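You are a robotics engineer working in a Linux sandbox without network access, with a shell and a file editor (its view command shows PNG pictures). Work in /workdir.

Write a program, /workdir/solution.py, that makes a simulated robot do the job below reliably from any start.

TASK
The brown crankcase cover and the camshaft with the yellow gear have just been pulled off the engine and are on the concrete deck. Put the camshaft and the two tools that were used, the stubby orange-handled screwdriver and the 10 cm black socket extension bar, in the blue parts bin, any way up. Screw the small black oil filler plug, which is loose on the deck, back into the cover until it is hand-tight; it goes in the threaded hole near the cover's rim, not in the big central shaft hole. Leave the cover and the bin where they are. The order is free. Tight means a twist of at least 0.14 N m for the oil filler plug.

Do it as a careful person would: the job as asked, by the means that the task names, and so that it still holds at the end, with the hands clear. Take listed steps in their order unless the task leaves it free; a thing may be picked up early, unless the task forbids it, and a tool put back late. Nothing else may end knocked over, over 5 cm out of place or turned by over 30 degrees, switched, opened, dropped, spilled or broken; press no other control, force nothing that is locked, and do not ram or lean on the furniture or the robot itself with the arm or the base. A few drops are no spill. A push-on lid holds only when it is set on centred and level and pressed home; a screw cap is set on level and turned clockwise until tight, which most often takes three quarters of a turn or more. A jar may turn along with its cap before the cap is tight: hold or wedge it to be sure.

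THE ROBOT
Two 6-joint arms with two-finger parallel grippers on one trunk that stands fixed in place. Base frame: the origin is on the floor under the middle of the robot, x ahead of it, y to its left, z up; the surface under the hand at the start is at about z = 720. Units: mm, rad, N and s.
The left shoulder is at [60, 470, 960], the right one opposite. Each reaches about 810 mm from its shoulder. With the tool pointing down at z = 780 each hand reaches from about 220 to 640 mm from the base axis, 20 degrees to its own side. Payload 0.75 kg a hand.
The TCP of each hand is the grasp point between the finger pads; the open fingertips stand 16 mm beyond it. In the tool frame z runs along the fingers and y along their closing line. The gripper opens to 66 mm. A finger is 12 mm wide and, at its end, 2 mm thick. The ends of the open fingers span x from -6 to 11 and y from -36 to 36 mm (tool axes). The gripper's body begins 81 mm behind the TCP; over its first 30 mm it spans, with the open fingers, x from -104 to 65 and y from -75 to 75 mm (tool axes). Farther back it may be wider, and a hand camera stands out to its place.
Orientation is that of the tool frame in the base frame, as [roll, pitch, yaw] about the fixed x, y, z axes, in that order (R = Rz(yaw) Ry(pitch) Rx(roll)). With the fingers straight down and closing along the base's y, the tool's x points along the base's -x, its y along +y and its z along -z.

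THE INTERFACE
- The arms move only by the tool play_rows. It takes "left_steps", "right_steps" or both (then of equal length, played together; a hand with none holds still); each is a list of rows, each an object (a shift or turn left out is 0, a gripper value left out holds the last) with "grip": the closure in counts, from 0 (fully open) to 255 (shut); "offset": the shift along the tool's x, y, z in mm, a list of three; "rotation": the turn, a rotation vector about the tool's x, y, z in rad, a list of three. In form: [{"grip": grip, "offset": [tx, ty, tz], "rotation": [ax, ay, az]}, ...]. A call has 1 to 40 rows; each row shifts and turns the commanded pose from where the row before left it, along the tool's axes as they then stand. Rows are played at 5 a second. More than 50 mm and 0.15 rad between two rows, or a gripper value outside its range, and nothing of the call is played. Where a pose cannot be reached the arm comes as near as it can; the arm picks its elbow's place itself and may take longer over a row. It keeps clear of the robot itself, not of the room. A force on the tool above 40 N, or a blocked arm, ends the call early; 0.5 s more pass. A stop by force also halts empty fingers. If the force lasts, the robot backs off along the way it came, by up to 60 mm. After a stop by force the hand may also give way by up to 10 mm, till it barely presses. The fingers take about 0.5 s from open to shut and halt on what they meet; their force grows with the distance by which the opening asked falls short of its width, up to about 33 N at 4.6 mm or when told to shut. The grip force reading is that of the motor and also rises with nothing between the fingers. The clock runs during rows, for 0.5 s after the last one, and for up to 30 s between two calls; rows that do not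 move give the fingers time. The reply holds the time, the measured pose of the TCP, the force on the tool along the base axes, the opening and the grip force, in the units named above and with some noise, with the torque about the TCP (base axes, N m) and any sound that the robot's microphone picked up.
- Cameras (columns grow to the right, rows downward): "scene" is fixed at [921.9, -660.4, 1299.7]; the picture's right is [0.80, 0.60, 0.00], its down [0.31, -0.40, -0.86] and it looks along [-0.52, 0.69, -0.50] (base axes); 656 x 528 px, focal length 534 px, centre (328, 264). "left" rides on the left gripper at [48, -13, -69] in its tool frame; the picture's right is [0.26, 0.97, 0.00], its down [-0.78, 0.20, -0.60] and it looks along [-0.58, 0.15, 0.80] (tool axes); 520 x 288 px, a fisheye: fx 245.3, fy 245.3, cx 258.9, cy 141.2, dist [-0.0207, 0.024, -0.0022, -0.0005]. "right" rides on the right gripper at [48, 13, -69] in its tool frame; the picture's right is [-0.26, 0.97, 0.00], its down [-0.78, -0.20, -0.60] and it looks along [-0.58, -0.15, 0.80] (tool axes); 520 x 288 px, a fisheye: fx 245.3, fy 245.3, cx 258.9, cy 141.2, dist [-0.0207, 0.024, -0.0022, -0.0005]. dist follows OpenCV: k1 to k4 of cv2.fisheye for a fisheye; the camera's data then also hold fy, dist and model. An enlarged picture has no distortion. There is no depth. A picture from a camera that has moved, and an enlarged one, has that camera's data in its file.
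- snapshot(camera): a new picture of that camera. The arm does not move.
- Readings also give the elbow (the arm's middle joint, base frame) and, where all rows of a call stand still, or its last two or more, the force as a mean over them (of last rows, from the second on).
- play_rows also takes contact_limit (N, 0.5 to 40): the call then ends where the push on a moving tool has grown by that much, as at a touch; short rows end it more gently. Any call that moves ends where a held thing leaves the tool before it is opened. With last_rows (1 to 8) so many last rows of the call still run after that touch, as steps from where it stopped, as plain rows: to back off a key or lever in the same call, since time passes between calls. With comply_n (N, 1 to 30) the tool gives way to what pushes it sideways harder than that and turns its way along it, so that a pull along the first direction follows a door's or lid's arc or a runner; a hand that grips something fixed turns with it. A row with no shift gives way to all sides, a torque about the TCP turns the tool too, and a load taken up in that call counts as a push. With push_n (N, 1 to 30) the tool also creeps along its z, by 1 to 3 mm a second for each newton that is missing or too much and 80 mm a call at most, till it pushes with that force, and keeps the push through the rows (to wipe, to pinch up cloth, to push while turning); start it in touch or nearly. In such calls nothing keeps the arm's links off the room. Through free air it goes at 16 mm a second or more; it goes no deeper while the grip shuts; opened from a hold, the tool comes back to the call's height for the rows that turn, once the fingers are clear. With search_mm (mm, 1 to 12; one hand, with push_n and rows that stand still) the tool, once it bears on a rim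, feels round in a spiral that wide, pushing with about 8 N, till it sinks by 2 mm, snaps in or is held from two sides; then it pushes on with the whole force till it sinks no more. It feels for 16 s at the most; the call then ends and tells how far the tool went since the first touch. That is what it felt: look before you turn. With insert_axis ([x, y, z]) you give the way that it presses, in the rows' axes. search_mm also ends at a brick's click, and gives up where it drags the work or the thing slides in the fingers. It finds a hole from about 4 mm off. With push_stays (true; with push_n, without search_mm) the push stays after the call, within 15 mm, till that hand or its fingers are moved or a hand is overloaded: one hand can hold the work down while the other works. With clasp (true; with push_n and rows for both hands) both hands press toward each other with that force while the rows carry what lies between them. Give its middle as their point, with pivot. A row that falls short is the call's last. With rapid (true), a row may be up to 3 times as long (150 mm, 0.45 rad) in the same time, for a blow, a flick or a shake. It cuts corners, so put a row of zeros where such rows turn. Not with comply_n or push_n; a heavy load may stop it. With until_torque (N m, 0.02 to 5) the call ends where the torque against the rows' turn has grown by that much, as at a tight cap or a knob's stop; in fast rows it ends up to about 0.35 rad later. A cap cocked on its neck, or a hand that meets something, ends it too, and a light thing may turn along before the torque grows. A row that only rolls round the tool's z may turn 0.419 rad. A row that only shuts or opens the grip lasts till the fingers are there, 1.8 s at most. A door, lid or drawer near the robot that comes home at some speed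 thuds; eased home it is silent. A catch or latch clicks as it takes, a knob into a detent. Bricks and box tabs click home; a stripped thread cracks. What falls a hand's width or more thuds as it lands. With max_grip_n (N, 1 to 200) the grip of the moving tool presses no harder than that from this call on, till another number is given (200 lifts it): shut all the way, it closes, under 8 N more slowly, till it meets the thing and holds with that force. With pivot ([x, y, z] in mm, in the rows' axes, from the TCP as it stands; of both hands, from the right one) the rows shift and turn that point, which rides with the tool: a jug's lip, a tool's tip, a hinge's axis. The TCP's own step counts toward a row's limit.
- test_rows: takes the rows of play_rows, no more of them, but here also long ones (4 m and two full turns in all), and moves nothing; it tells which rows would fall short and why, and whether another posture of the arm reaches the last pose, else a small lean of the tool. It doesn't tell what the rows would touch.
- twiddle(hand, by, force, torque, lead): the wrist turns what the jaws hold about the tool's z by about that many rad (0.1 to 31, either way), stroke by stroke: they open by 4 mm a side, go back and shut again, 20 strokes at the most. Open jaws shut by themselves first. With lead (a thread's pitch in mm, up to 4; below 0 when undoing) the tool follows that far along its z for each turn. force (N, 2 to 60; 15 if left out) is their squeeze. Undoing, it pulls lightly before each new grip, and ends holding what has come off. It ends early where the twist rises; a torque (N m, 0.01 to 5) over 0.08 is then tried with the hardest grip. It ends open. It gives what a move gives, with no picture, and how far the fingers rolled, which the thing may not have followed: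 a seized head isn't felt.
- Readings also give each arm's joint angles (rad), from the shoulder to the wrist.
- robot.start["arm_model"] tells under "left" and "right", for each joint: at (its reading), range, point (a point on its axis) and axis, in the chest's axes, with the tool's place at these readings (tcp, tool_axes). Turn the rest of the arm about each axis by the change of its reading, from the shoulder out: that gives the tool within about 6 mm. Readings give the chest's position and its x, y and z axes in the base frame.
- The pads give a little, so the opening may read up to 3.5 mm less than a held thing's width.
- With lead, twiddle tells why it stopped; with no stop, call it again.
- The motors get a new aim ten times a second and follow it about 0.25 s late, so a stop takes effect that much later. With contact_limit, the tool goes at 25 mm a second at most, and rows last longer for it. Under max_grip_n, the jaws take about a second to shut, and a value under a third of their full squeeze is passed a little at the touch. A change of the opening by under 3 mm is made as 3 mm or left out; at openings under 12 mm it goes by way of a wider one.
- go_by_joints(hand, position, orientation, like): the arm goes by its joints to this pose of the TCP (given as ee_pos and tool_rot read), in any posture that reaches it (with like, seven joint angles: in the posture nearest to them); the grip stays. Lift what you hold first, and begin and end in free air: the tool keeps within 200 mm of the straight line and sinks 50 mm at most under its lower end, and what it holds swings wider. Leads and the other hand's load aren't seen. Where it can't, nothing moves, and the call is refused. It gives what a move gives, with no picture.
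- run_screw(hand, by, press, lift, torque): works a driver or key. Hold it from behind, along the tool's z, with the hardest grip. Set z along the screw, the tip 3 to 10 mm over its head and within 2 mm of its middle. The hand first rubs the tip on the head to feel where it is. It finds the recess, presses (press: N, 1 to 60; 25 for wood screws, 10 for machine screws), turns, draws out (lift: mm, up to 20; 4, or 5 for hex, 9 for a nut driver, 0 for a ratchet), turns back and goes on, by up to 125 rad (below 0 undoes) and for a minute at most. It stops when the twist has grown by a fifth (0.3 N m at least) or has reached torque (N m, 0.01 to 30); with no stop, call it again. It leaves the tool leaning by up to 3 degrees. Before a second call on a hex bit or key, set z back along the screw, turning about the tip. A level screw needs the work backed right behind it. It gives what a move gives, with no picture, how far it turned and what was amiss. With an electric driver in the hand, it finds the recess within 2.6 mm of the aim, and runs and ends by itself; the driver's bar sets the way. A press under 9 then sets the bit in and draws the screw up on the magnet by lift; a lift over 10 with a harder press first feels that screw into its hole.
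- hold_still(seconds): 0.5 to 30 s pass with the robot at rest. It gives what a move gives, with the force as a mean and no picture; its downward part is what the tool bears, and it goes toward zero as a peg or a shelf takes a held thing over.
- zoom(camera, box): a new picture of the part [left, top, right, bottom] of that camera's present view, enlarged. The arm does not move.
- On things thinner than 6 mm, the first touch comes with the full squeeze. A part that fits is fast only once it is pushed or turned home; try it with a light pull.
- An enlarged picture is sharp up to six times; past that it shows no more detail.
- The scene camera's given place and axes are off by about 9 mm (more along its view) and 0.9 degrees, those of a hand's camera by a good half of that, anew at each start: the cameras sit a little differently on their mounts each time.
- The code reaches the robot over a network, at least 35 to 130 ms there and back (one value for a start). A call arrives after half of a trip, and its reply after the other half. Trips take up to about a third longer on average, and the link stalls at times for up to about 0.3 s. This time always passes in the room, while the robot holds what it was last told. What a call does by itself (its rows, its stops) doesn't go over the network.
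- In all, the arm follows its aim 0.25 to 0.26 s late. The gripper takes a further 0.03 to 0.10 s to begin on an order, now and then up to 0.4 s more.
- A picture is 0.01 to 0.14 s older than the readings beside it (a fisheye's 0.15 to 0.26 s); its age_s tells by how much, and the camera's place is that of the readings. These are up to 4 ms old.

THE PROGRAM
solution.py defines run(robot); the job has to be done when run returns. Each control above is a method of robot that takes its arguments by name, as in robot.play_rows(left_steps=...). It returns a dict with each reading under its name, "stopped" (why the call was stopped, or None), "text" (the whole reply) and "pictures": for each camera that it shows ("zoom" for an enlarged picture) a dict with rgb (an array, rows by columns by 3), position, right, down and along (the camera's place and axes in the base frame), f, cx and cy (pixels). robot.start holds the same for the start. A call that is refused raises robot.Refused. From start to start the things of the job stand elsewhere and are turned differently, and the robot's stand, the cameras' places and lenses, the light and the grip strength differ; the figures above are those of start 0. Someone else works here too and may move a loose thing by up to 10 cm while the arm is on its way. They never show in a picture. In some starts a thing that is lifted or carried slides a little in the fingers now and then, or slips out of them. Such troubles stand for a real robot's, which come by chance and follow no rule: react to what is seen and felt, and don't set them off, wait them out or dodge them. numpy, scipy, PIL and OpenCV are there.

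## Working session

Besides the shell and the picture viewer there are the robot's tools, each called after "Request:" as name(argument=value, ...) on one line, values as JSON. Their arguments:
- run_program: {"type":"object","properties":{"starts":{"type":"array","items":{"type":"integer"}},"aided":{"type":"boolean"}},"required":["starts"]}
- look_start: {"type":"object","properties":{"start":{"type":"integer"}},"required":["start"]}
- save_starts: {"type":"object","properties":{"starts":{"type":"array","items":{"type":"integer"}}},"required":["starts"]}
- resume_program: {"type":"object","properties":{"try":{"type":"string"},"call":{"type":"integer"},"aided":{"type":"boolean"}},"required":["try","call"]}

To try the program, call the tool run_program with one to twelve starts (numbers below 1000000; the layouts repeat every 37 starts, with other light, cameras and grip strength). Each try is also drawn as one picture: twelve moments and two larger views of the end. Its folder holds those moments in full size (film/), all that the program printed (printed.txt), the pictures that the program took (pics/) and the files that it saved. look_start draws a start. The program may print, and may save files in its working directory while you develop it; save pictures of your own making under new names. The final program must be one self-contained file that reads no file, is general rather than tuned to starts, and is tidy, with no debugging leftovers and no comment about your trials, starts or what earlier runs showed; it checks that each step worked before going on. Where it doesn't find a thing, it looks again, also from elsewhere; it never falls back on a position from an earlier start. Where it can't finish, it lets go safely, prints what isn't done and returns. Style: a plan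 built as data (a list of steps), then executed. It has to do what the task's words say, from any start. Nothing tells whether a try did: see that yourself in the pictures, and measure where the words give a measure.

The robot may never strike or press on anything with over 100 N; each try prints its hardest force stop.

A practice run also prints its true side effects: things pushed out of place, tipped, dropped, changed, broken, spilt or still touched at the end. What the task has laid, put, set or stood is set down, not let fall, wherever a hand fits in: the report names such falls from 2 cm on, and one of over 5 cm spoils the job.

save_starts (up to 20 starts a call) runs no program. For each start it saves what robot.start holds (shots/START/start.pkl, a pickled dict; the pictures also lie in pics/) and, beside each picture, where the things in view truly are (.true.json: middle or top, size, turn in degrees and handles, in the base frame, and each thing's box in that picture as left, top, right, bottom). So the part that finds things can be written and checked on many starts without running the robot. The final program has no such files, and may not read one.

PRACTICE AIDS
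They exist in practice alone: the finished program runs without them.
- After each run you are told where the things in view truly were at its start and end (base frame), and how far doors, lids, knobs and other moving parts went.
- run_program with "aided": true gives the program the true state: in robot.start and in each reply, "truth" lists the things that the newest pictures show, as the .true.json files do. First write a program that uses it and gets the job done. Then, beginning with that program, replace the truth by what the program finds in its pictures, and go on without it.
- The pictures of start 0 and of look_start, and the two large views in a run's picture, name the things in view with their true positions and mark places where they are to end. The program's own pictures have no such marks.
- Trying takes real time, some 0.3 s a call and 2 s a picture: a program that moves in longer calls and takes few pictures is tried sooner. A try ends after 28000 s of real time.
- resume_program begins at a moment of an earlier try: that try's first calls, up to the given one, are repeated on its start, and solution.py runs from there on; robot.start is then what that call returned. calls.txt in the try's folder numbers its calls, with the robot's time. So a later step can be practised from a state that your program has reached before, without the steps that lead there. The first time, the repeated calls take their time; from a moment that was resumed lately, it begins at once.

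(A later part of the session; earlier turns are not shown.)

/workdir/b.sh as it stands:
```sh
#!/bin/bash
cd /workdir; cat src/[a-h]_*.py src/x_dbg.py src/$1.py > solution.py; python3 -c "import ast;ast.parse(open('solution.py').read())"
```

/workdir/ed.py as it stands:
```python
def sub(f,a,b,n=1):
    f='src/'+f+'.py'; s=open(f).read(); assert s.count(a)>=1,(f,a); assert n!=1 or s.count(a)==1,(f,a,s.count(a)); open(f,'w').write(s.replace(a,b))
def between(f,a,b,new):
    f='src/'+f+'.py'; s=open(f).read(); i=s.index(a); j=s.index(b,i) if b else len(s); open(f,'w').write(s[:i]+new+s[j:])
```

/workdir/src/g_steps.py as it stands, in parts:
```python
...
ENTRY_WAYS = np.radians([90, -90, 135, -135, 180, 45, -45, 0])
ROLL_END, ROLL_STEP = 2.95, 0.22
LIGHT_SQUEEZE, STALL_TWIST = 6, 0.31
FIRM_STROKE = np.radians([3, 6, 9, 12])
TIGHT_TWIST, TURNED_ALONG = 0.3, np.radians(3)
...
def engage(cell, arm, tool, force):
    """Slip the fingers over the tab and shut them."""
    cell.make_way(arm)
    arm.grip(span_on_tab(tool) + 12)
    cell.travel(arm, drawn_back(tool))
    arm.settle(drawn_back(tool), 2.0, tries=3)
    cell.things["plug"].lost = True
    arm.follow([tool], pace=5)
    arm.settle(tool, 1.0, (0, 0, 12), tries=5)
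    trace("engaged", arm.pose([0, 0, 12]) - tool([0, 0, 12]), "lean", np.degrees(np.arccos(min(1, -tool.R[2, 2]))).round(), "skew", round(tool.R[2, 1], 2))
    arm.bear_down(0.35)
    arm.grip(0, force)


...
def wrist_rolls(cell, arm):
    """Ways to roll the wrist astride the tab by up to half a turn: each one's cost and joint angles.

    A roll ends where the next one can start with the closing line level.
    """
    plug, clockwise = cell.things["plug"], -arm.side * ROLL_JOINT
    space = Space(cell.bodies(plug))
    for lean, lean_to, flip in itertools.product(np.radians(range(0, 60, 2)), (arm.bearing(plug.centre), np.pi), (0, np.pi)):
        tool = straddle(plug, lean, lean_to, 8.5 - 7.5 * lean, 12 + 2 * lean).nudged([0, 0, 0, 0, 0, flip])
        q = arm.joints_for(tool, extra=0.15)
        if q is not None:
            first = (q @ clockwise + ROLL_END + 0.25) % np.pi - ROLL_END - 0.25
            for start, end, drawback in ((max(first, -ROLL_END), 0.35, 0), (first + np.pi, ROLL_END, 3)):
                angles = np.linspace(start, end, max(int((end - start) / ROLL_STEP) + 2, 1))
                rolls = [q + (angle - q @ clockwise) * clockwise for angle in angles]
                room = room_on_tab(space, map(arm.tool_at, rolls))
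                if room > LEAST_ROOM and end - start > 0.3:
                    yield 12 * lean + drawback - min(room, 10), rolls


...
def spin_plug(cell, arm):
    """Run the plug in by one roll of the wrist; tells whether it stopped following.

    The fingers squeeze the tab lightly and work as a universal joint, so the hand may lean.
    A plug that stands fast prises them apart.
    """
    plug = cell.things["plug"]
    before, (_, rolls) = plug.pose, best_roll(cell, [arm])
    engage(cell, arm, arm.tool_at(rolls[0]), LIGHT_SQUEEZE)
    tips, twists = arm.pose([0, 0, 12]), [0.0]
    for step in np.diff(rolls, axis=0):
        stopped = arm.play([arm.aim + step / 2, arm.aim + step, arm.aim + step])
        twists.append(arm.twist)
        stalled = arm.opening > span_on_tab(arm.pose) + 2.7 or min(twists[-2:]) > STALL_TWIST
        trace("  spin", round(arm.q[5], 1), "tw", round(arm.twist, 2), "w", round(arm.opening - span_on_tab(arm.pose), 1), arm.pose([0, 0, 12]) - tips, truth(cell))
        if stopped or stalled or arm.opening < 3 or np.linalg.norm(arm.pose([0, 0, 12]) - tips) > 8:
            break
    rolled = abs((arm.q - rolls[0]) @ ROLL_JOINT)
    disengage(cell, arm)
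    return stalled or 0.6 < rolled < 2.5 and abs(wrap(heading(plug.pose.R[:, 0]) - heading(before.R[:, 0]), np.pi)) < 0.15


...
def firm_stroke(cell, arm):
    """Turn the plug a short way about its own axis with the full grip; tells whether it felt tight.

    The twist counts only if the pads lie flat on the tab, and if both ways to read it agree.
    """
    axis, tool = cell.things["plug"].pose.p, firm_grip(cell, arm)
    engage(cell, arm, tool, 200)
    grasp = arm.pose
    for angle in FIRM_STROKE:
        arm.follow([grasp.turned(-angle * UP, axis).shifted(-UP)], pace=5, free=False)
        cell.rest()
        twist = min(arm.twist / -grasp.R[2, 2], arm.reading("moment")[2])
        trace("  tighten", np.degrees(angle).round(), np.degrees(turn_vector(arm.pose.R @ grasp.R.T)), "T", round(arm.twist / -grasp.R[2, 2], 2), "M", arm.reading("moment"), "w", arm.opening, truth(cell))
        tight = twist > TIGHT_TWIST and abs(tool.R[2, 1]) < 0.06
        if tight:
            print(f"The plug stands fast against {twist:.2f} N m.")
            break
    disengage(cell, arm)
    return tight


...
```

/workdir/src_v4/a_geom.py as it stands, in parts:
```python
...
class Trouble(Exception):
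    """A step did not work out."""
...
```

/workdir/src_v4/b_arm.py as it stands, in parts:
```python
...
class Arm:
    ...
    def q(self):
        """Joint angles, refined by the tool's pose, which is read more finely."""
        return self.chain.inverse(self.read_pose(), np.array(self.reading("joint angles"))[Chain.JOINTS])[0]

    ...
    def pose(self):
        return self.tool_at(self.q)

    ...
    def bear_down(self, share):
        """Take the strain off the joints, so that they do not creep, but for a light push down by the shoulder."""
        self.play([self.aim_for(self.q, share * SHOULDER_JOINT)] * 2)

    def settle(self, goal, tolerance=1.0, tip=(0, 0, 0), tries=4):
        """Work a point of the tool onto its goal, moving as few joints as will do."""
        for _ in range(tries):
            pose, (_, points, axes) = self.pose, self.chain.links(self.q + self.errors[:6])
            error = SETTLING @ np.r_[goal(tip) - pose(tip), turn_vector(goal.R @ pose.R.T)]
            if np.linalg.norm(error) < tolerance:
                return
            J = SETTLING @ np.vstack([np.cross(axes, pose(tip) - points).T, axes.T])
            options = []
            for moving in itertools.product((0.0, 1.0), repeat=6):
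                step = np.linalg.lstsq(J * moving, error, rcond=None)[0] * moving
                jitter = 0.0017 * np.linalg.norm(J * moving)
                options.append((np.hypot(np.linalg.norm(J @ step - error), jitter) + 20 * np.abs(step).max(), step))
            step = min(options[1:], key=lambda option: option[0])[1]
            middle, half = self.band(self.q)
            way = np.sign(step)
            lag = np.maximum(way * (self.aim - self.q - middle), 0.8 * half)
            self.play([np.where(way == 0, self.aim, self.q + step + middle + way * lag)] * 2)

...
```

```bash
cd /workdir && awk -F'[][ ]' '$2>=419 && $2<=512' runs/033_start18/log.txt | grep -E "FORCE|engaged" | cut -c1-170 | head -30; sed -n '490,503p' runs/033_start18/calls.txt; ls runs/033_start18 runs/033_start18/film | head -40
```

```text
[422 779s] FORCE left 38 [25.5, -28.0, -2.5] q2 0.78 w_plug>tighten_plug>firm_stroke>engage>settle
[425 783s] FORCE left 35 [-24.1, 25.4, 1.6] q2 0.78 w_plug>tighten_plug>firm_stroke>engage>settle
[426 784s] FORCE left 29 [18.9, -21.5, -6.5] q2 0.77 w_plug>tighten_plug>firm_stroke>engage>settle
[427 785s] FORCE left 36 [25.3, -25.4, -4.7] q2 0.79 w_plug>tighten_plug>firm_stroke>engage>settle
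[428 786s] engaged [-0.2 -0.1  3.6] lean 12.0 skew -0.2
[431 790s] FORCE left 33 [22.3, -24.6, 0.3] q2 0.81 screw_plug>tighten_plug>firm_stroke>follow
[432 791s] FORCE left 31 [19.7, -23.4, -2.5] q2 0.81 screw_plug>tighten_plug>firm_stroke>rest
[436 796s] FORCE left 29 [18.7, -21.7, 6.8] q2 0.82 screw_plug>tighten_plug>firm_stroke>rest
[440 802s] FORCE left 32 [22.6, -21.9, -6.0] q2 0.85 lug>tighten_plug>firm_stroke>disengage>follow
[453 828s] FORCE left 30 [-21.7, 20.1, -4.7] q2 0.84 screw_plug>tighten_plug>find>views_of>travel
[454 829s] FORCE left 29 [-20.9, 19.7, -4.0] q2 0.83 screw_plug>tighten_plug>find>views_of>rest
[463 846s] FORCE left 31 [20.5, -22.1, 8.5] q2 0.80 screw_plug>spin_plug>engage>settle
[464 847s] FORCE left 30 [-21.1, 21.1, 2.4] q2 0.80 screw_plug>spin_plug>engage>settle
[466 849s] engaged [ 0.2  0.3 -0.3] lean 10.0 skew -0.17
[472 857s] FORCE left 28 [19.0, -20.1, -5.1] q2 0.83 screw_plug>spin_plug>disengage>follow
[492 896s] FORCE left 32 [-19.8, 24.9, 0.7] q2 0.80 w_plug>tighten_plug>firm_stroke>engage>travel
[494 898s] FORCE left 32 [-20.6, 23.8, 3.2] q2 0.79 w_plug>tighten_plug>firm_stroke>engage>follow
[495 899s] FORCE left 33 [-21.0, 24.9, 1.2] q2 0.77 w_plug>tighten_plug>firm_stroke>engage>settle
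[499 904s] engaged [-3.   3.1 -6.1] lean 15.0 skew -0.13
[502 907s] FORCE left 28 [16.2, -22.4, -5.6] q2 0.84 screw_plug>tighten_plug>firm_stroke>follow
[504 910s] FORCE left 33 [19.1, -26.2, -3.5] q2 0.87 screw_plug>tighten_plug>firm_stroke>follow
[505 911s] FORCE left 29 [16.7, -23.4, -3.6] q2 0.87 screw_plug>tighten_plug>firm_stroke>rest
[511 919s] FORCE left 30 [19.4, -22.0, -6.7] q2 0.93 lug>tighten_plug>firm_stroke>disengage>follow
490 890.2 s zoom
491 893.6 s play_rows
492 895.5 s play_rows
493 896.5 s play_rows
494 898.3 s play_rows
495 899.3 s play_rows
496 900.3 s play_rows
497 901.3 s play_rows
498 902.4 s play_rows
499 903.9 s play_rows
500 904.9 s play_rows
501 905.9 s play_rows
502 907.3 s play_rows
503 908.4 s hold_still
runs/033_start18:
calls.txt
cp_0.pkl
cp_1.pkl
cp_2.pkl
cp_3.pkl
cp_4.pkl
cp_5.pkl
cp_6.pkl
data.pkl
film
film.png
log.txt
pics
printed.txt
solution.py

runs/033_start18/film:
00_0s.png
01_23s.png
02_73s.png
03_119s.png
04_180s.png
05_242s.png
06_303s.png
07_382s.png
08_474s.png
09_652s.png
10_805s.png
11_965s.png
```

View /workdir/runs/033_start18/film.png

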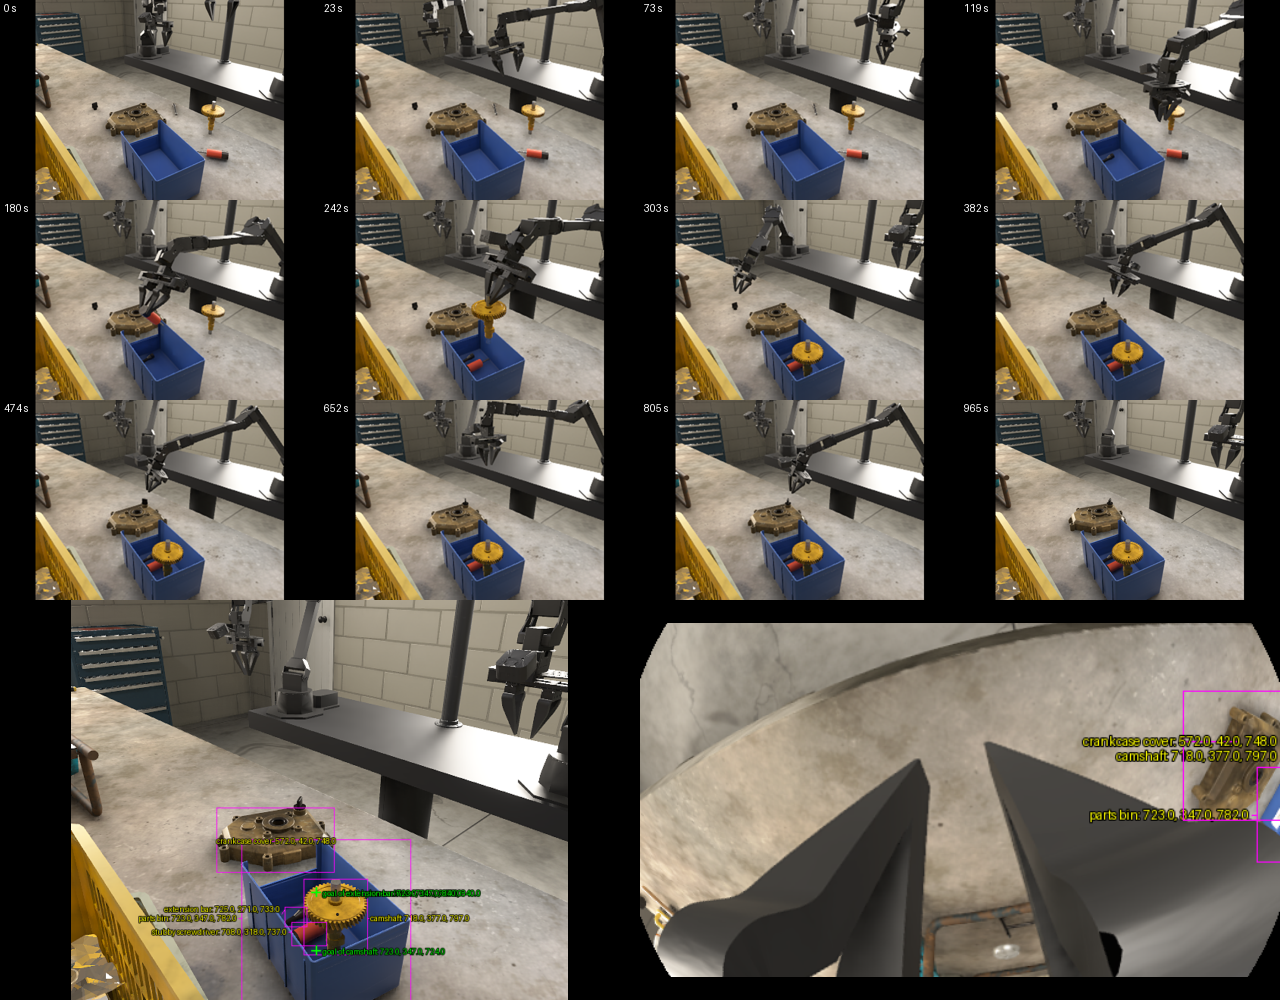

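```bash
cd /workdir && python3 - <<'E'
from ed import *
sub('g_steps','''    The twist counts only if the pads lie flat on the tab, and if both ways to read it agree.
''','''    The twist is read in two ways and the lower counts. A slanted grip adds to it, so it needs more.
''')
sub('g_steps','tight = twist > TIGHT_TWIST and abs(tool.R[2, 1]) < 0.06','tight = twist > TIGHT_TWIST + min(0.4 * abs(tool.R[2, 1]), 0.12)')
sub('b_arm','''        """Work a point of the tool onto its goal, moving as few joints as will do."""
        for _ in range(tries):
''','''        """Work a point of the tool onto its goal, moving as few joints as will do; each try asks for less."""
        for tried in range(tries):
''')
sub('b_arm','if np.linalg.norm(error) < tolerance:','if np.linalg.norm(error) < tolerance * (1 + 0.25 * tried):')
sub('g_steps','''    arm.settle(tool, 1.0, (0, 0, 12), tries=5)
''','''    arm.settle(tool, 1.0, FORK, tries=8)
''')
sub('g_steps','''    arm.bear_down(0.35)
''','''    if np.linalg.norm(arm.pose(FORK) - tool(FORK)) > 4.5:
        raise Trouble("the fingers did not get over the plug's tab")
    arm.bear_down(0.35)
''')
sub('g_steps','tips, twists = arm.pose([0, 0, 12]), [0.0]','tips, twists = arm.pose(FORK), [0.0]')
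sub('g_steps','np.linalg.norm(arm.pose([0, 0, 12]) - tips) > 8','np.linalg.norm(arm.pose(FORK) - tips) > 8')
sub('g_steps','ROLL_END, ROLL_STEP = 2.95, 0.22\n','FORK = (0, 0, 12)   # the middle of the pads\' hold on the tab, in the tool frame\nROLL_END, ROLL_STEP = 2.95, 0.22\n')
sub('g_steps','yield 12 * lean + drawback - min(room, 10), rolls','yield 12 * lean + drawback - min(room, 10) - 8 * min(q[2], 1), rolls')
E
for s in 20 31 1 23 10; do echo == $s; grep -E "engaged|MOVED|held" runs/033_start$s/log.txt | cut -c1-130 | head -22; done
```

```text
== 20
[62 101s] MOVED extension bar [559. 300. 744.] [561. 299. 733.] t 0 put_in_bin>set_down>let_go>grip
[88 164s] MOVED stubby screwdriver [569. 270. 761.] [573. 273. 737.] t 23 put_in_bin>set_down>let_go>grip
[108 203s] held camshaft 0.91 slid 1.8 w 13.1 [ 45.6  -0.5 130.6]
[111 212s] held camshaft 0.92 slid 5.7 w 13.1 [ 51.2  -0.8 130.8]
[115 217s] held camshaft 0.93 slid 0.9 w 13.1 [ 50.4  -1.1 131.1]
[119 223s] MOVED camshaft [565. 208. 798.] [570. 207. 798.] t 1 put_in_bin>set_down>let_go>grip
[150 282s] held plug 1.0 slid 1.1 w 5.9 [22.  -0.3 28.6]
[153 289s] held plug 0.97 slid 3.8 w 5.9 [24.4 -0.8 31.3]
[176 340s] engaged [ 0.7 -0.5  0.5] lean 40.0 skew -0.13
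[209 392s] engaged [0.4 0.3 0.6] lean 40.0 skew -0.22
[219 406s] MOVED crankcase cover [548. -70. 748.] [550. -65. 748.] t 0 screw_plug>spin_plug
[219 406s] MOVED oil filler plug [607.  -5. 786.] [611.  -2. 784.] t 0 screw_plug>spin_plug
[241 442s] engaged [0.1 0.7 0.7] lean 42.0 skew -0.23
[274 494s] engaged [-0.1  0.5  0.2] lean 42.0 skew -0.22
[281 504s] MOVED oil filler plug [611.  -2. 784.] [614.   2. 783.] t 0 screw_plug>spin_plug
[282 505s] MOVED crankcase cover [550. -65. 748.] [552. -60. 748.] t 0 screw_plug>spin_plug
[307 547s] engaged [-0.6 -0.3 -0.8] lean 44.0 skew -0.11
[341 603s] engaged [ 0.7 -0.8 -0. ] lean 51.0 skew -0.0
== 31
[72 139s] MOVED extension bar [521. 194. 742.] [521. 192. 733.] t 0 put_in_bin>set_down>let_go>grip
[98 195s] MOVED stubby screwdriver [546. 195. 751.] [543. 195. 737.] t 23 put_in_bin>set_down>let_go>grip
[118 230s] held camshaft 0.83 slid 2.9 w 13.1 [ 57.1   0.4 127. ]
[121 241s] held camshaft 0.82 slid 3.3 w 13.1 [ 59.8   0.8 125.2]
[159 311s] held plug 0.97 slid 1.2 w 5.9 [19.7 -0.2 29.9]
[162 319s] held plug 0.92 slid 1.1 w 5.9 [19.8  0.1 30.8]
[190 366s] engaged [0.3 0.6 0.1] lean 36.0 skew -0.08
[224 418s] engaged [-0.4  0.7 -0.3] lean 36.0 skew -0.16
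[255 466s] engaged [-0.2 -0.   1.2] lean 36.0 skew -0.2
[292 518s] engaged [-0.9  0.9  0.4] lean 36.0 skew -0.15
[302 533s] MOVED crankcase cover [562. -80. 748.] [561. -75. 748.] t 0 screw_plug>spin_plug
[303 534s] MOVED oil filler plug [577.   8. 786.] [578.  11. 782.] t 0 screw_plug>spin_plug
[335 593s] engaged [ 0.3 -0.2 -0.7] lean 48.0 skew 0.0
[369 653s] engaged [ 0.1  0.9 -0.4] lean 45.0 skew -0.0
== 1
[63 104s] MOVED extension bar [580. 150. 745.] [584. 152. 733.] t 32 put_in_bin>set_down>let_go>grip
[88 163s] MOVED stubby screwdriver [571. 165. 767.] [558. 174. 737.] t 23 put_in_bin>set_down>let_go>grip
[108 195s] held camshaft 0.82 slid 5.2 w 13.1 [ 37.2   0.8 133.3]
[111 204s] held camshaft 0.84 slid 7.6 w 13.1 [ 38.1  -0.6 140.4]
[115 210s] held camshaft 0.87 slid 0.8 w 13.1 [ 37.5  -0.8 140.7]
[149 277s] held plug 1.0 slid 1.9 w 5.9 [14.2  1.  33.9]
[152 283s] held plug 0.98 slid 0.8 w 5.9 [14.3  0.8 34.5]
[181 333s] engaged [ 0.1  0.3 -0.8] lean 4.0 skew -0.05
[214 384s] engaged [ 0.2 -0.9 -0.1] lean 4.0 skew -0.02
[250 440s] engaged [-0.  -0.   0.9] lean 4.0 skew -0.02
[262 455s] MOVED crankcase cover [ 448. -145.  748.] [ 451. -140.  748.] t 0 screw_plug>spin_plug
[263 456s] MOVED oil filler plug [ 527. -103.  787.] [ 529. -100.  783.] t 0 screw_plug>spin_plug
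[286 495s] engaged [0.1 1.2 1.4] lean 6.0 skew -0.03
[322 550s] engaged [0.3 1.  2.1] lean 6.0 skew -0.03
[352 609s] engaged [-0.4  0.5  0.1] lean 24.0 skew 0.0
== 23
[62 103s] MOVED extension bar [637. 191. 769.] [658. 202. 731.] t 90 put_in_bin>set_down>let_go>grip
[90 183s] MOVED stubby screwdriver [634. 180. 774.] [633. 163. 737.] t 72 put_in_bin>set_down>let_go>grip
[111 230s] held camshaft 0.65 slid 2.7 w 13.1 [102.4  -0.1  92.8]
[114 241s] held camshaft 0.69 slid 0.7 w 13.1 [102.1   0.5  93.1]
[152 308s] held plug 0.92 slid 1.5 w 5.8 [20.1 -0.9 32.4]
[155 315s] held plug 0.91 slid 0.7 w 5.8 [20.4 -0.5 31.9]
[185 358s] engaged [-0.6 -1.4 -2.2] lean 32.0 skew -0.1
[217 405s] engaged [-0.5 -0.3  0.2] lean 32.0 skew -0.22
[225 416s] MOVED oil filler plug [ 664. -137.  789.] [ 664. -139.  784.] t 0 screw_plug>spin_plug
[247 450s] engaged [-0.5  0.6 -0.2] lean 30.0 skew -0.21
[278 496s] engaged [0.3 0.6 0.2] lean 30.0 skew -0.2
[318 562s] engaged [-0.1  0.7  0.2] lean 39.0 skew 0.0
[351 619s] engaged [ 0.6 -0.3  0.5] lean 39.0 skew 0.0
== 10
[62 99s] MOVED extension bar [683. 334. 751.] [686. 336. 733.] t 0 put_in_bin>set_down>let_go>grip
[88 158s] MOVED stubby screwdriver [696. 322. 757.] [752. 298. 737.] t 114 put_in_bin>set_down>let_go>grip
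[110 195s] held camshaft 0.88 slid 3.4 w 13.1 [ 65.7  -1.3 123.2]
[113 203s] held camshaft 0.9 slid 3.6 w 13.1 [ 68.8   0.  124.2]
[147 262s] held plug 0.97 slid 0.7 w 5.9 [18.8 -0.5 32.2]
[150 267s] held plug 0.93 slid 5.1 w 5.9 [21.8  0.1 36. ]
[154 271s] held plug 0.92 slid 0.4 w 5.9 [22.   0.  36.3]
[186 324s] engaged [0.2 0.3 0.1] lean 30.0 skew -0.12
[224 379s] engaged [ 0.3 -0.3  0.5] lean 30.0 skew -0.21
[255 428s] engaged [-0.2  0.4  0.6] lean 30.0 skew -0.24
[266 442s] MOVED oil filler plug [572. -16. 786.] [575. -13. 783.] t 0 screw_plug>spin_plug
[287 477s] engaged [ 0.3 -0.3  0.9] lean 32.0 skew -0.2
[293 484s] MOVED crankcase cover [498. -60. 748.] [499. -55. 748.] t 0 screw_plug>spin_plug
[329 555s] engaged [ 0.2 -0.1 -0.6] lean 42.0 skew 0.0
[366 625s] engaged [-0.1  0.6 -0.8] lean 39.0 skew 0.0
```

```bash
cd /workdir && ./b.sh x_none && cat > rep.sh <<'E'
#!/bin/bash
# notable log lines of all starts of a run
for d in runs/$1_start*; do echo "== $d"; grep -E "TROUBLE|STOPPED|TIGHT|cover turned|closer|TEXT|askew" $d/log.txt | cut -c1-${2:-150} | head -${3:-8}; grep -c " entry " $d/log.txt | awk '$1>1{print "entries",$1}'; done
E
chmod +x rep.sh
```

```text
(no output)
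```

Request:
run_program(starts=[40,42,46,48,50,52,56,58,59,61,62,65], aided=true)

```text
start 40: the program ran to its end; ended at 660 s after 361 calls; force stops 0; side effects: none; picture: runs/034_start40/film.png
truly, at the start (base frame, mm): camshaft middle [272.0, 108.0, 793.0], turned -83.0 degrees; parts bin top [613.0, 286.0, 724.0], turned -133.0 degrees; stubby screwdriver middle [316.0, 530.0, 734.0], turned 74.0 degrees; parts bin middle [613.0, 286.0, 782.0], turned -133.0 degrees; extension bar middle [379.0, 101.0, 729.0], turned -79.0 degrees; crankcase cover middle [594.0, -28.0, 748.0], turned 12.0 degrees
truly, at the end (base frame, mm): camshaft middle [595.0, 293.0, 797.0], turned 2.0 degrees; parts bin top [613.0, 286.0, 724.0], turned -133.0 degrees; stubby screwdriver middle [637.0, 282.0, 737.0], turned -118.0 degrees; parts bin middle [613.0, 286.0, 782.0], turned -133.0 degrees; extension bar middle [575.0, 320.0, 731.0], turned 35.0 degrees; crankcase cover middle [591.0, -29.0, 748.0], turned 10.0 degrees; plaster flake middle [354.0, 659.0, 721.0], turned -40.0 degrees
Done: survey the deck.
Done: put the extension bar in the bin.
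Done: put the screwdriver in the bin.
Done: put the camshaft in the bin.
Done: set the filler plug in its hole.
The plug stands fast against 0.56 N m.
Done: screw the filler plug tight.
Done: move the hands clear.
The job is done.

start 42: the program ran to its end; ended at 670 s after 369 calls; force stops 0; side effects: none; picture: runs/034_start42/film.png
truly, at the start (base frame, mm): camshaft middle [356.0, 242.0, 793.0], turned -122.0 degrees; stubby screwdriver middle [332.0, 375.0, 734.0], turned -64.0 degrees; parts bin middle [578.0, 301.0, 782.0], turned -136.0 degrees; extension bar middle [358.0, 35.0, 729.0], turned 83.0 degrees; crankcase cover middle [566.0, 9.0, 748.0], turned -2.0 degrees; oil filler plug middle [600.0, -240.0, 738.0], turned 0.0 degrees
truly, at the end (base frame, mm): camshaft middle [621.0, 277.0, 797.0], turned 38.0 degrees; stubby screwdriver middle [567.0, 303.0, 741.0], turned -57.0 degrees; parts bin middle [578.0, 301.0, 782.0], turned -136.0 degrees; extension bar middle [550.0, 329.0, 733.0], turned -165.0 degrees; crankcase cover middle [565.0, 10.0, 748.0], turned -3.0 degrees; plaster flake middle [404.0, 659.0, 721.0], turned -40.0 degrees
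Done: survey the deck.
Done: put the extension bar in the bin.
Done: put the screwdriver in the bin.
Done: put the camshaft in the bin.
Done: set the filler plug in its hole.
The plug stands fast against 0.33 N m.
Done: screw the filler plug tight.
Done: move the hands clear.
The job is done.

start 46: the program ran to its end; ended at 598 s after 354 calls; force stops 0; side effects: none; picture: runs/034_start46/film.png
truly, at the start (base frame, mm): camshaft middle [287.0, 238.0, 793.0], turned 170.0 degrees; parts bin top [660.0, 335.0, 724.0], turned -61.0 degrees; stubby screwdriver middle [342.0, 417.0, 734.0], turned -97.0 degrees; parts bin middle [660.0, 335.0, 782.0], turned -61.0 degrees; extension bar middle [297.0, 64.0, 729.0], turned -78.0 degrees; crankcase cover middle [550.0, -59.0, 748.0], turned -5.0 degrees
truly, at the end (base frame, mm): camshaft middle [671.0, 352.0, 797.0], turned -108.0 degrees; parts bin top [660.0, 335.0, 724.0], turned -61.0 degrees; stubby screwdriver middle [644.0, 319.0, 737.0], turned 117.0 degrees; parts bin middle [660.0, 335.0, 782.0], turned -61.0 degrees; extension bar middle [618.0, 299.0, 733.0], turned 73.0 degrees; crankcase cover middle [551.0, -54.0, 748.0], turned -9.0 degrees; plaster flake middle [404.0, 659.0, 721.0], turned -40.0 degrees; oil filler plug middle [468.0, -83.0, 782.0], turned 47.0 degrees
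Done: survey the deck.
Done: put the extension bar in the bin.
Done: put the screwdriver in the bin.
Done: put the camshaft in the bin.
Done: set the filler plug in its hole.
The plug stands fast against 0.54 N m.
Done: screw the filler plug tight.
Done: move the hands clear.
The job is done.

start 48: the program did not end by itself; ended at 42 s after 45 calls; force stops 0; side effects: none; picture: runs/034_start48/film.png
truly, at the start (base frame, mm): camshaft middle [336.0, 189.0, 793.0], turned -95.0 degrees; parts bin top [600.0, 321.0, 724.0], turned -128.0 degrees; stubby screwdriver middle [224.0, 195.0, 734.0], turned -111.0 degrees; parts bin middle [600.0, 321.0, 782.0], turned -128.0 degrees; extension bar middle [246.0, -19.0, 729.0], turned -49.0 degrees; crankcase cover middle [567.0, -2.0, 748.0], turned 86.0 degrees; oil filler plug middle [550.0, -290.0, 738.0], turned 0.0 degrees
truly, at the end (base frame, mm): camshaft middle [336.0, 189.0, 793.0], turned -95.0 degrees; parts bin top [600.0, 321.0, 724.0], turned -128.0 degrees; stubby screwdriver middle [224.0, 195.0, 734.0], turned -111.0 degrees; parts bin middle [600.0, 321.0, 782.0], turned -128.0 degrees; extension bar middle [246.0, -19.0, 729.0], turned -49.0 degrees; crankcase cover middle [567.0, -2.0, 748.0], turned 86.0 degrees; oil filler plug middle [550.0, -290.0, 738.0], turned 0.0 degrees; plaster flake middle [354.0, 609.0, 721.0], turned -40.0 degrees; cover bolt middle [761.0, -510.0, 916.0], turned 85.0 degrees

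start 50: the program ran to its end; ended at 787 s after 429 calls; force stops 2, the hardest at 40 N; side effects: none; picture: runs/034_start50/film.png
truly, at the start (base frame, mm): camshaft middle [421.0, 280.0, 793.0], turned -124.0 degrees; stubby screwdriver middle [366.0, 512.0, 734.0], turned -99.0 degrees; parts bin middle [668.0, 323.0, 782.0], turned -152.0 degrees; extension bar middle [249.0, 157.0, 729.0], turned -137.0 degrees; crankcase cover middle [452.0, 29.0, 748.0], turned 90.0 degrees; oil filler plug middle [550.0, -190.0, 738.0], turned 0.0 degrees
truly, at the end (base frame, mm): camshaft middle [673.0, 293.0, 797.0], turned -124.0 degrees; parts bin top [668.0, 323.0, 724.0], turned -152.0 degrees; stubby screwdriver middle [660.0, 335.0, 737.0], turned -136.0 degrees; parts bin middle [668.0, 323.0, 782.0], turned -152.0 degrees; extension bar middle [649.0, 372.0, 733.0], turned 180.0 degrees; crankcase cover middle [456.0, 33.0, 748.0], turned 90.0 degrees; plaster flake middle [354.0, 709.0, 721.0], turned -40.0 degrees
Done: survey the deck.
Done: put the extension bar in the bin.
Done: put the screwdriver in the bin.
Done: put the camshaft in the bin.
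Trouble (set the filler plug in its hole): the right arm was stopped: stopped in row 4 (right hand): the force on the tool passed its limit at 40 N (the readings are from after the stop); the commanded pose is now the measured one.
Trouble (set the filler plug in its hole): the right arm was stopped: stopped in row 5 (right hand): the force on the tool passed its limit at 40 N (the readings are from after the stop); the commanded pose is now the measured one.
Done: set the filler plug in its hole.
The plug stands fast against 0.52 N m.
Done: screw the filler plug tight.
Done: move the hands clear.
The job is done.

start 52: the program ran to its end; ended at 715 s after 420 calls; force stops 1, the hardest at 40 N; side effects: none; picture: runs/034_start52/film.png
truly, at the start (base frame, mm): camshaft middle [386.0, 257.0, 793.0], turned 126.0 degrees; parts bin top [679.0, 304.0, 724.0], turned 139.0 degrees; stubby screwdriver middle [470.0, 411.0, 734.0], turned 34.0 degrees; parts bin middle [679.0, 304.0, 782.0], turned 139.0 degrees; extension bar middle [294.0, 56.0, 729.0], turned -48.0 degrees; crankcase cover middle [550.0, -5.0, 748.0], turned -16.0 degrees; oil filler plug middle [600.0, -240.0, 738.0], turned 0.0 degrees
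truly, at the end (base frame, mm): camshaft middle [697.0, 340.0, 797.0], turned -68.0 degrees; parts bin top [679.0, 304.0, 724.0], turned 139.0 degrees; stubby screwdriver middle [669.0, 287.0, 737.0], turned 138.0 degrees; parts bin middle [679.0, 304.0, 782.0], turned 139.0 degrees; extension bar middle [690.0, 311.0, 733.0], turned -76.0 degrees; crankcase cover middle [548.0, -5.0, 748.0], turned -16.0 degrees; plaster flake middle [404.0, 659.0, 721.0], turned -40.0 degrees
Done: survey the deck.
Done: put the extension bar in the bin.
Done: put the screwdriver in the bin.
Done: put the camshaft in the bin.
Trouble (set the filler plug in its hole): the right arm was stopped: stopped in row 6 (right hand): the force on the tool passed its limit at 40 N (the readings are from after the stop); the commanded pose is now the measured one.
Done: set the filler plug in its hole.
The plug stands fast against 0.50 N m.
Done: screw the filler plug tight.
Done: move the hands clear.
The job is done.

start 56: the program did not end by itself; ended at 41 s after 45 calls; force stops 0; side effects: none; picture: runs/034_start56/film.png
truly, at the start (base frame, mm): camshaft middle [410.0, 154.0, 793.0], turned 161.0 degrees; parts bin top [612.0, 230.0, 724.0], turned -36.0 degrees; stubby screwdriver middle [337.0, 339.0, 734.0], turned -116.0 degrees; parts bin middle [612.0, 230.0, 782.0], turned -36.0 degrees; extension bar middle [293.0, 62.0, 729.0], turned -15.0 degrees; crankcase cover middle [487.0, -181.0, 748.0], turned -174.0 degrees
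truly, at the end (base frame, mm): camshaft middle [410.0, 154.0, 793.0], turned 161.0 degrees; parts bin top [612.0, 230.0, 724.0], turned -36.0 degrees; stubby screwdriver middle [337.0, 339.0, 734.0], turned -116.0 degrees; parts bin middle [612.0, 230.0, 782.0], turned -36.0 degrees; extension bar middle [293.0, 62.0, 729.0], turned -15.0 degrees; crankcase cover middle [487.0, -181.0, 748.0], turned -174.0 degrees; plaster flake middle [404.0, 559.0, 721.0], turned -40.0 degrees; oil filler plug middle [600.0, -340.0, 738.0], turned 0.0 degrees

start 58: the program ran to its end; ended at 659 s after 352 calls; force stops 0; side effects: none; picture: runs/034_start58/film.png
truly, at the start (base frame, mm): camshaft middle [352.0, 297.0, 793.0], turned -20.0 degrees; stubby screwdriver middle [408.0, 550.0, 734.0], turned 18.0 degrees; parts bin middle [649.0, 364.0, 782.0], turned -155.0 degrees; extension bar middle [276.0, 132.0, 729.0], turned 169.0 degrees; crankcase cover middle [471.0, -9.0, 748.0], turned 80.0 degrees; oil filler plug middle [550.0, -190.0, 738.0], turned 0.0 degrees
truly, at the end (base frame, mm): camshaft middle [615.0, 425.0, 797.0], turned -130.0 degrees; stubby screwdriver middle [659.0, 357.0, 737.0], turned -149.0 degrees; parts bin middle [649.0, 364.0, 782.0], turned -155.0 degrees; extension bar middle [630.0, 402.0, 733.0], turned -17.0 degrees; crankcase cover middle [470.0, -14.0, 748.0], turned 75.0 degrees; plaster flake middle [354.0, 709.0, 721.0], turned -40.0 degrees; oil filler plug middle [490.0, -99.0, 782.0], turned -24.0 degrees
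Done: survey the deck.
Done: put the extension bar in the bin.
Done: put the screwdriver in the bin.
Done: put the camshaft in the bin.
Done: set the filler plug in its hole.
The plug stands fast against 0.44 N m.
Done: screw the filler plug tight.
Done: move the hands clear.
The job is done.

start 59: the program did not end by itself; ended at 38 s after 45 calls; force stops 0; side effects: none; picture: runs/034_start59/film.png
truly, at the start (base frame, mm): camshaft middle [345.0, 307.0, 793.0], turned 104.0 degrees; parts bin top [702.0, 275.0, 724.0], turned 106.0 degrees; stubby screwdriver middle [309.0, 507.0, 734.0], turned 90.0 degrees; parts bin middle [702.0, 275.0, 782.0], turned 106.0 degrees; extension bar middle [465.0, 256.0, 729.0], turned -153.0 degrees; crankcase cover middle [464.0, -24.0, 748.0], turned 163.0 degrees
truly, at the end (base frame, mm): camshaft middle [345.0, 307.0, 793.0], turned 104.0 degrees; parts bin top [702.0, 275.0, 724.0], turned 106.0 degrees; stubby screwdriver middle [309.0, 507.0, 734.0], turned 90.0 degrees; parts bin middle [702.0, 275.0, 782.0], turned 106.0 degrees; extension bar middle [465.0, 256.0, 729.0], turned -153.0 degrees; crankcase cover middle [464.0, -24.0, 748.0], turned 163.0 degrees; oil filler plug middle [600.0, -190.0, 738.0], turned 0.0 degrees

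start 61: the program ran to its end; ended at 695 s after 380 calls; force stops 0; side effects: none; picture: runs/034_start61/film.png
truly, at the start (base frame, mm): camshaft middle [435.0, 198.0, 793.0], turned 119.0 degrees; stubby screwdriver middle [395.0, 366.0, 734.0], turned -18.0 degrees; parts bin middle [687.0, 312.0, 782.0], turned 51.0 degrees; extension bar middle [284.0, 183.0, 729.0], turned 97.0 degrees; crankcase cover middle [461.0, -38.0, 748.0], turned 146.0 degrees; oil filler plug middle [600.0, -240.0, 738.0], turned 0.0 degrees
truly, at the end (base frame, mm): camshaft middle [648.0, 332.0, 797.0], turned 57.0 degrees; parts bin top [687.0, 312.0, 724.0], turned 51.0 degrees; stubby screwdriver middle [707.0, 278.0, 737.0], turned -116.0 degrees; parts bin middle [687.0, 312.0, 782.0], turned 51.0 degrees; extension bar middle [750.0, 250.0, 731.0], turned 42.0 degrees; crankcase cover middle [462.0, -35.0, 748.0], turned 145.0 degrees; plaster flake middle [404.0, 659.0, 721.0], turned -40.0 degrees
Done: survey the deck.
Done: put the extension bar in the bin.
Done: put the screwdriver in the bin.
Done: put the camshaft in the bin.
Done: set the filler plug in its hole.
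The plug stands fast against 0.42 N m.
Done: screw the filler plug tight.
Done: move the hands clear.
The job is done.

start 62: the program ran to its end; ended at 865 s after 472 calls; force stops 2, the hardest at 40 N; side effects: extension bar was dropped, not set down; extension bar was let fall 20 cm into its place; picture: runs/034_start62/film.png
truly, at the start (base frame, mm): camshaft middle [391.0, 228.0, 793.0], turned -179.0 degrees; parts bin top [638.0, 189.0, 724.0], turned -138.0 degrees; stubby screwdriver middle [320.0, 363.0, 734.0], turned 168.0 degrees; parts bin middle [638.0, 189.0, 782.0], turned -138.0 degrees; extension bar middle [319.0, -14.0, 729.0], turned 47.0 degrees; crankcase cover middle [518.0, -105.0, 748.0], turned -5.0 degrees
truly, at the end (base frame, mm): camshaft middle [584.0, 239.0, 797.0], turned 148.0 degrees; parts bin top [638.0, 189.0, 724.0], turned -138.0 degrees; stubby screwdriver middle [619.0, 208.0, 737.0], turned -98.0 degrees; parts bin middle [638.0, 189.0, 782.0], turned -138.0 degrees; extension bar middle [659.0, 199.0, 729.0], turned -93.0 degrees; crankcase cover middle [523.0, -102.0, 748.0], turned -9.0 degrees; plaster flake middle [404.0, 609.0, 721.0], turned -40.0 degrees; oil filler plug middle [439.0, -130.0, 782.0], turned -92.0 degrees
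Done: survey the deck.
Trouble (put the extension bar in the bin): the left arm was stopped: stopped in row 38 (left hand): the held thing left the tool; the commanded pose is now the measured one.
Done: put the extension bar in the bin.
Done: put the screwdriver in the bin.
Done: put the camshaft in the bin.
Trouble (set the filler plug in its hole): the right arm was stopped: stopped in row 8 (right hand): the force on the tool passed its limit at 40 N (the readings are from after the stop); the commanded pose is now the measured one.
Trouble (set the filler plug in its hole): the right arm was stopped: stopped in row 9 (right hand): the force on the tool passed its limit at 40 N (the readings are from after the stop); the commanded pose is now the measured one.
Done: set the filler plug in its hole.
The plug stands fast against 0.46 N m.
Done: screw the filler plug tight.
Done: move the hands clear.
The job is done.

start 65: the program ran to its end; ended at 691 s after 418 calls; force stops 0; side effects: none; picture: runs/034_start65/film.png
truly, at the start (base frame, mm): camshaft middle [363.0, 298.0, 793.0], turned -25.0 degrees; stubby screwdriver middle [437.0, 520.0, 734.0], turned 71.0 degrees; parts bin middle [708.0, 315.0, 782.0], turned -22.0 degrees; extension bar middle [291.0, 89.0, 729.0], turned -15.0 degrees; crankcase cover middle [555.0, -11.0, 748.0], turned 104.0 degrees; oil filler plug middle [600.0, -190.0, 738.0], turned 0.0 degrees
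truly, at the end (base frame, mm): camshaft middle [697.0, 322.0, 797.0], turned -25.0 degrees; stubby screwdriver middle [735.0, 346.0, 737.0], turned 145.0 degrees; parts bin middle [708.0, 315.0, 782.0], turned -22.0 degrees; extension bar middle [695.0, 263.0, 731.0], turned -38.0 degrees; crankcase cover middle [555.0, -8.0, 748.0], turned 105.0 degrees; plaster flake middle [404.0, 709.0, 721.0], turned -40.0 degrees
Done: survey the deck.
Done: put the extension bar in the bin.
Done: put the screwdriver in the bin.
Done: put the camshaft in the bin.
Done: set the filler plug in its hole.
The plug stands fast against 0.39 N m.
Done: screw the filler plug tight.
Done: move the hands clear.
The job is done.
```

```bash
cd /workdir && for s in 48 56 59; do echo == $s; ls runs/034_start$s; cat runs/034_start$s/printed.txt | tail -5; cat runs/034_start$s/log.txt | tail -5; tail -2 runs/034_start$s/calls.txt; done; free -m; nproc; ./rep.sh 034
```

```text
== 48
calls.txt
film
film.png
pics
printed.txt
solution.py
44 41.4 s zoom
45 41.5 s zoom
== 56
calls.txt
film
film.png
pics
printed.txt
solution.py
44 41.2 s zoom
45 41.3 s zoom
== 59
calls.txt
film
film.png
pics
printed.txt
solution.py
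44 38.0 s zoom
45 38.1 s zoom
               total        used        free      shared  buff/cache   available
Mem:            3984         344        3371          13         498        3639
Swap:              0           0           0
2
== runs/034_start40
[175 326s]   askew 0.82 0.82 1.0
[205 382s]   askew 0.82 0.83 2.0
[236 435s]   askew 0.82 0.85 2.0
[269 491s]   askew 0.83 0.84 1.0
[302 544s]   askew 0.83 0.84 2.0
[325 584s]   askew 0.79 0.8 1.0
[360 652s]   askew 0.8 0.79 2.0
== runs/034_start42
== runs/034_start46
[225 392s]   askew 0.85 0.85 1.0
== runs/034_start48
== runs/034_start50
[154 297s] STOPPED stopped in row 4 (right hand): the force on the tool passed its limit at 40 N  insert_plug>enter_hole>follow
[154 297s] TROUBLE the right arm was stopped: stopped in row 4 (right hand): the force on
[179 342s] STOPPED stopped in row 5 (right hand): the force on the tool passed its limit at 40 N  insert_plug>enter_hole>follow
[179 342s] TROUBLE the right arm was stopped: stopped in row 5 (right hand): the force on
[182 345s] TIGHT [ 1.5  1.5 20. ] 0 10 back_off>follow
== runs/034_start52
[222 376s] STOPPED stopped in row 6 (right hand): the force on the tool passed its limit at 40 N  insert_plug>enter_hole>follow
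[222 376s] TROUBLE the right arm was stopped: stopped in row 6 (right hand): the force on
== runs/034_start56
== runs/034_start58
== runs/034_start59
== runs/034_start61
[358 648s]   cover turned [-0.   0.  -0.3] [ 1.3 -0.5  0.1] | cra 463,-35,748 y145 t0 | oil 550,-46,782 y44 t0 
== runs/034_start62
[127 181s] STOPPED stopped in row 38 (left hand): the held thing left the tool put_in_bin>bring>carry_over>travel
[127 181s] TEXT heard: thud
[127 181s] TROUBLE the left arm was stopped: stopped in row 38 (left hand): the held thin
[232 423s] STOPPED stopped in row 8 (right hand): the force on the tool passed its limit at 40 N  insert_plug>enter_hole>follow
[232 423s] TROUBLE the right arm was stopped: stopped in row 8 (right hand): the force on
[235 427s] TIGHT [ 0.9  0.9 20. ] 0 15 back_off>follow
[255 473s] STOPPED stopped in row 9 (right hand): the force on the tool passed its limit at 40 N  insert_plug>enter_hole>follow
[255 473s] TROUBLE the right arm was stopped: stopped in row 9 (right hand): the force on
== runs/034_start65
[396 648s]   cover turned [ 0.  -0.1 -0.1] [-0.2  0.6 -0. ] | cra 555,-9,748 y105 t0 | oil 615,-73,782 y36 t0 cat: runs/034_start48/log.txt: No such file or directory
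cat: runs/034_start56/log.txt: No such file or directory
cat: runs/034_start59/log.txt: No such file or directory
grep: runs/034_start48/log.txt: No such file or directory
grep: runs/034_start48/log.txt: No such file or directory
grep: runs/034_start56/log.txt: No such file or directory
grep: runs/034_start56/log.txt: No such file or directory
grep: runs/034_start59/log.txt: No such file or directory
grep: runs/034_start59/log.txt: No such file or directory
```

```bash
cd /workdir && head -22 runs/034_start62/log.txt | cut -c1-200
```

```text
[45 42s] recognise cover 0.87 [ 500.9 -104.5  749.3] ground 0.0
[45 42s] recognise bin 0.23 [660.9 210.8 782.5] ground 0.0
[45 42s] recognise camshaft 0.99 [388.5 225.9 792.9] ground 0.0
[45 42s] recognise screwdriver 0.91 [318.4 359.5 734.9] ground 0.0
[45 42s] recognise bar 0.93 [315.8 -11.1 726.5] ground 0.0
[45 42s] recognise plug 0.99 [ 596.4 -292.8  737.7] ground 0.0
[70 71s] recognise bin 0.23 [680.3 201.3 782.6] ground 0.0
[70 71s] STEP survey the deck None
[115 132s] recognise bin 0.96 [634.9 185.6 782.8] ground 0.0
[120 158s] confirm bar 0.96 [ 0.3 -0.7 -0.1]
[123 164s] at grasp left [-0.7  0.5 -0.1] lean 8.0
[125 167s] FORCE left 28 [11.2, -23.9, -9.5] q2 1.10 put_in_bin>bring>pick>follow
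[127 181s] STOPPED stopped in row 38 (left hand): the held thing left the tool put_in_bin>bring>carry_over>travel
[127 181s] TEXT heard: thud
[127 181s] TROUBLE the left arm was stopped: stopped in row 38 (left hand): the held thin
[139 201s] recognise bar 0.3 [705.8 245.8 726.8] ground 0.0
[145 213s] recognise bar 0.98 [653.8 191.8 729.7] ground 4.0
[145 213s] STEP put the extension bar in the bin None
[149 230s] confirm screwdriver 0.87 [ 0.1  0.9 -0.1]
[153 237s] at grasp left [-0.1 -0.3 -0.1] lean 39.0
[159 260s] confirm bin 0.97 [-0.  -0.1  0.2]
[161 266s] at place [ 0.1 -0.  -1.8] spare 3 lean 14.0 foot, middle 1.0 31.0
```

```bash
cd /workdir && for s in 50 52 62; do echo == $s; grep -B7 -A1 "STOPPED.*enter_hole" runs/034_start$s/log.txt | cut -c1-170 | head -24; grep " entry " runs/034_start$s/log.txt | cut -c1-150; done
```

```text
== 50
[141 276s] at grasp right [-0.5 -0.2 -0. ] lean 23.0
[145 280s] held plug 1.0 slid 2.1 w 5.9 [12.7  0.2 33.4]
[148 287s] held plug 0.98 slid 0.3 w 5.9 [12.6  0.1 33.5]
[149 287s] confirm cover 1.0 [-0.2  0.8  0. ]
[152 293s]   stage -1 [ 0.4 -1.6 -0.6] [-1.0, -0.5, 5.0]
[153 295s] FORCE right 33 [-18.0, -27.5, 4.9] q2 0.75 insert_plug>enter_hole>follow
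[153 295s]   stage -4 [ 0.3  0.2 -3.8] [-18.0, -27.5, 4.9]
[154 297s] STOPPED stopped in row 4 (right hand): the force on the tool passed its limit at 40 N  insert_plug>enter_hole>follow
[154 297s] TROUBLE the right arm was stopped: stopped in row 4 (right hand): the force on
--
[171 329s] confirm cover 1.0 [ 0.9 -0.2  0. ]
[174 333s] held plug 0.93 slid 1.0 w 5.9 [13.8  0.1 38.2]
[175 333s] confirm cover 1.0 [1.1 1.  0. ]
[176 336s] FORCE right 28 [-17.0, -22.4, 1.2] q2 0.82 insert_plug>enter_hole>follow
[177 338s]   stage -1 [ 0.9 -2.4 -0.6] [-7.9, -11.8, 4.6]
[178 340s] FORCE right 34 [-18.9, -27.5, 4.2] q2 0.78 insert_plug>enter_hole>follow
[178 340s]   stage -4 [ 0.8  0.1 -3.6] [-18.9, -27.5, 4.2]
[179 342s] STOPPED stopped in row 5 (right hand): the force on the tool passed its limit at 40 N  insert_plug>enter_hole>follow
[179 342s] TROUBLE the right arm was stopped: stopped in row 5 (right hand): the force on
[238 466s] entry 90.0 [-0.5  1.6 -8.9] lean 23.0 | cra 452,32,748 y88 t0 | oil 491,-48,786 y8 t0 
== 52
[208 352s] confirm plug 0.99 [ 0.8 -0.8 -0.1]
[211 357s] at grasp right [-0.2 -0.8 -0.4] lean 23.0
[215 361s] held plug 0.97 slid 1.8 w 5.8 [13.8 -1.1 33.9]
[218 369s] held plug 0.85 slid 0.5 w 5.8 [13.5 -0.8 33.6]
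[219 369s] confirm cover 1.0 [ 0.4 -1.1  0. ]
[220 372s] FORCE right 35 [-17.6, -30.0, 1.4] q2 0.75 insert_plug>enter_hole>follow
[221 374s]   stage -1 [1.2 0.4 2. ] [-8.8, -13.8, 4.3]
[222 376s] STOPPED stopped in row 6 (right hand): the force on the tool passed its limit at 40 N  insert_plug>enter_hole>follow
[222 376s] TROUBLE the right arm was stopped: stopped in row 6 (right hand): the force on
[247 425s] entry 90.0 [ 1.2  1.  -6.7] lean 11.0 | cra 550,-4,748 y-16 t0 | oil 465,-21,787 y49 t6 
== 62
[225 412s] held plug 0.88 slid 1.8 w 5.8 [15.4  0.7 36. ]
[226 412s] confirm cover 1.0 [ 0.8 -0.9  0. ]
[227 415s] FORCE right 32 [-22.7, -23.1, 1.3] q2 0.73 insert_plug>enter_hole>follow
[229 417s] FORCE right 29 [-20.1, -20.3, 1.1] q2 0.73 insert_plug>enter_hole>settle
[230 419s]   stage -1 [-0.5 -0.7 -3.3] [-1.2, -1.0, 4.3]
[231 421s] FORCE right 36 [-26.6, -23.7, 3.7] q2 0.67 insert_plug>enter_hole>follow
[231 421s]   stage -4 [ 1.3  0.7 -3.2] [-26.6, -23.7, 3.7]
[232 423s] STOPPED stopped in row 8 (right hand): the force on the tool passed its limit at 40 N  insert_plug>enter_hole>follow
[232 423s] TROUBLE the right arm was stopped: stopped in row 8 (right hand): the force on
--
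[245 449s] confirm cover 1.0 [ 4.5 -0.4 -0.5]
[249 462s] held plug 0.95 slid 0.8 w 5.8 [16.1  0.9 35.9]
[250 462s] confirm cover 1.0 [ 0.8 -1.7  0. ]
[251 465s] FORCE right 34 [-24.0, -23.9, 2.8] q2 0.72 insert_plug>enter_hole>follow
[253 468s]   stage -1 [-2.1 -1.1 -0.7] [-4.3, -3.5, 4.8]
[254 470s] FORCE right 40 [-28.9, -26.5, 4.9] q2 0.66 insert_plug>enter_hole>follow
[254 470s]   stage -4 [ 1.4  0.7 -2. ] [-28.9, -26.5, 4.9]
[255 473s] STOPPED stopped in row 9 (right hand): the force on the tool passed its limit at 40 N  insert_plug>enter_hole>follow
[255 473s] MOVED crankcase cover [ 518. -105.  748.] [ 523. -101.  748.] t 0 insert_plug>enter_hole>follow
[277 520s] entry 90.0 [ 2.3  1.4 -8.5] lean 25.0 | cra 525,-100,748 y-6 t0 | oil 443,-133,786 y-73 t0 
```

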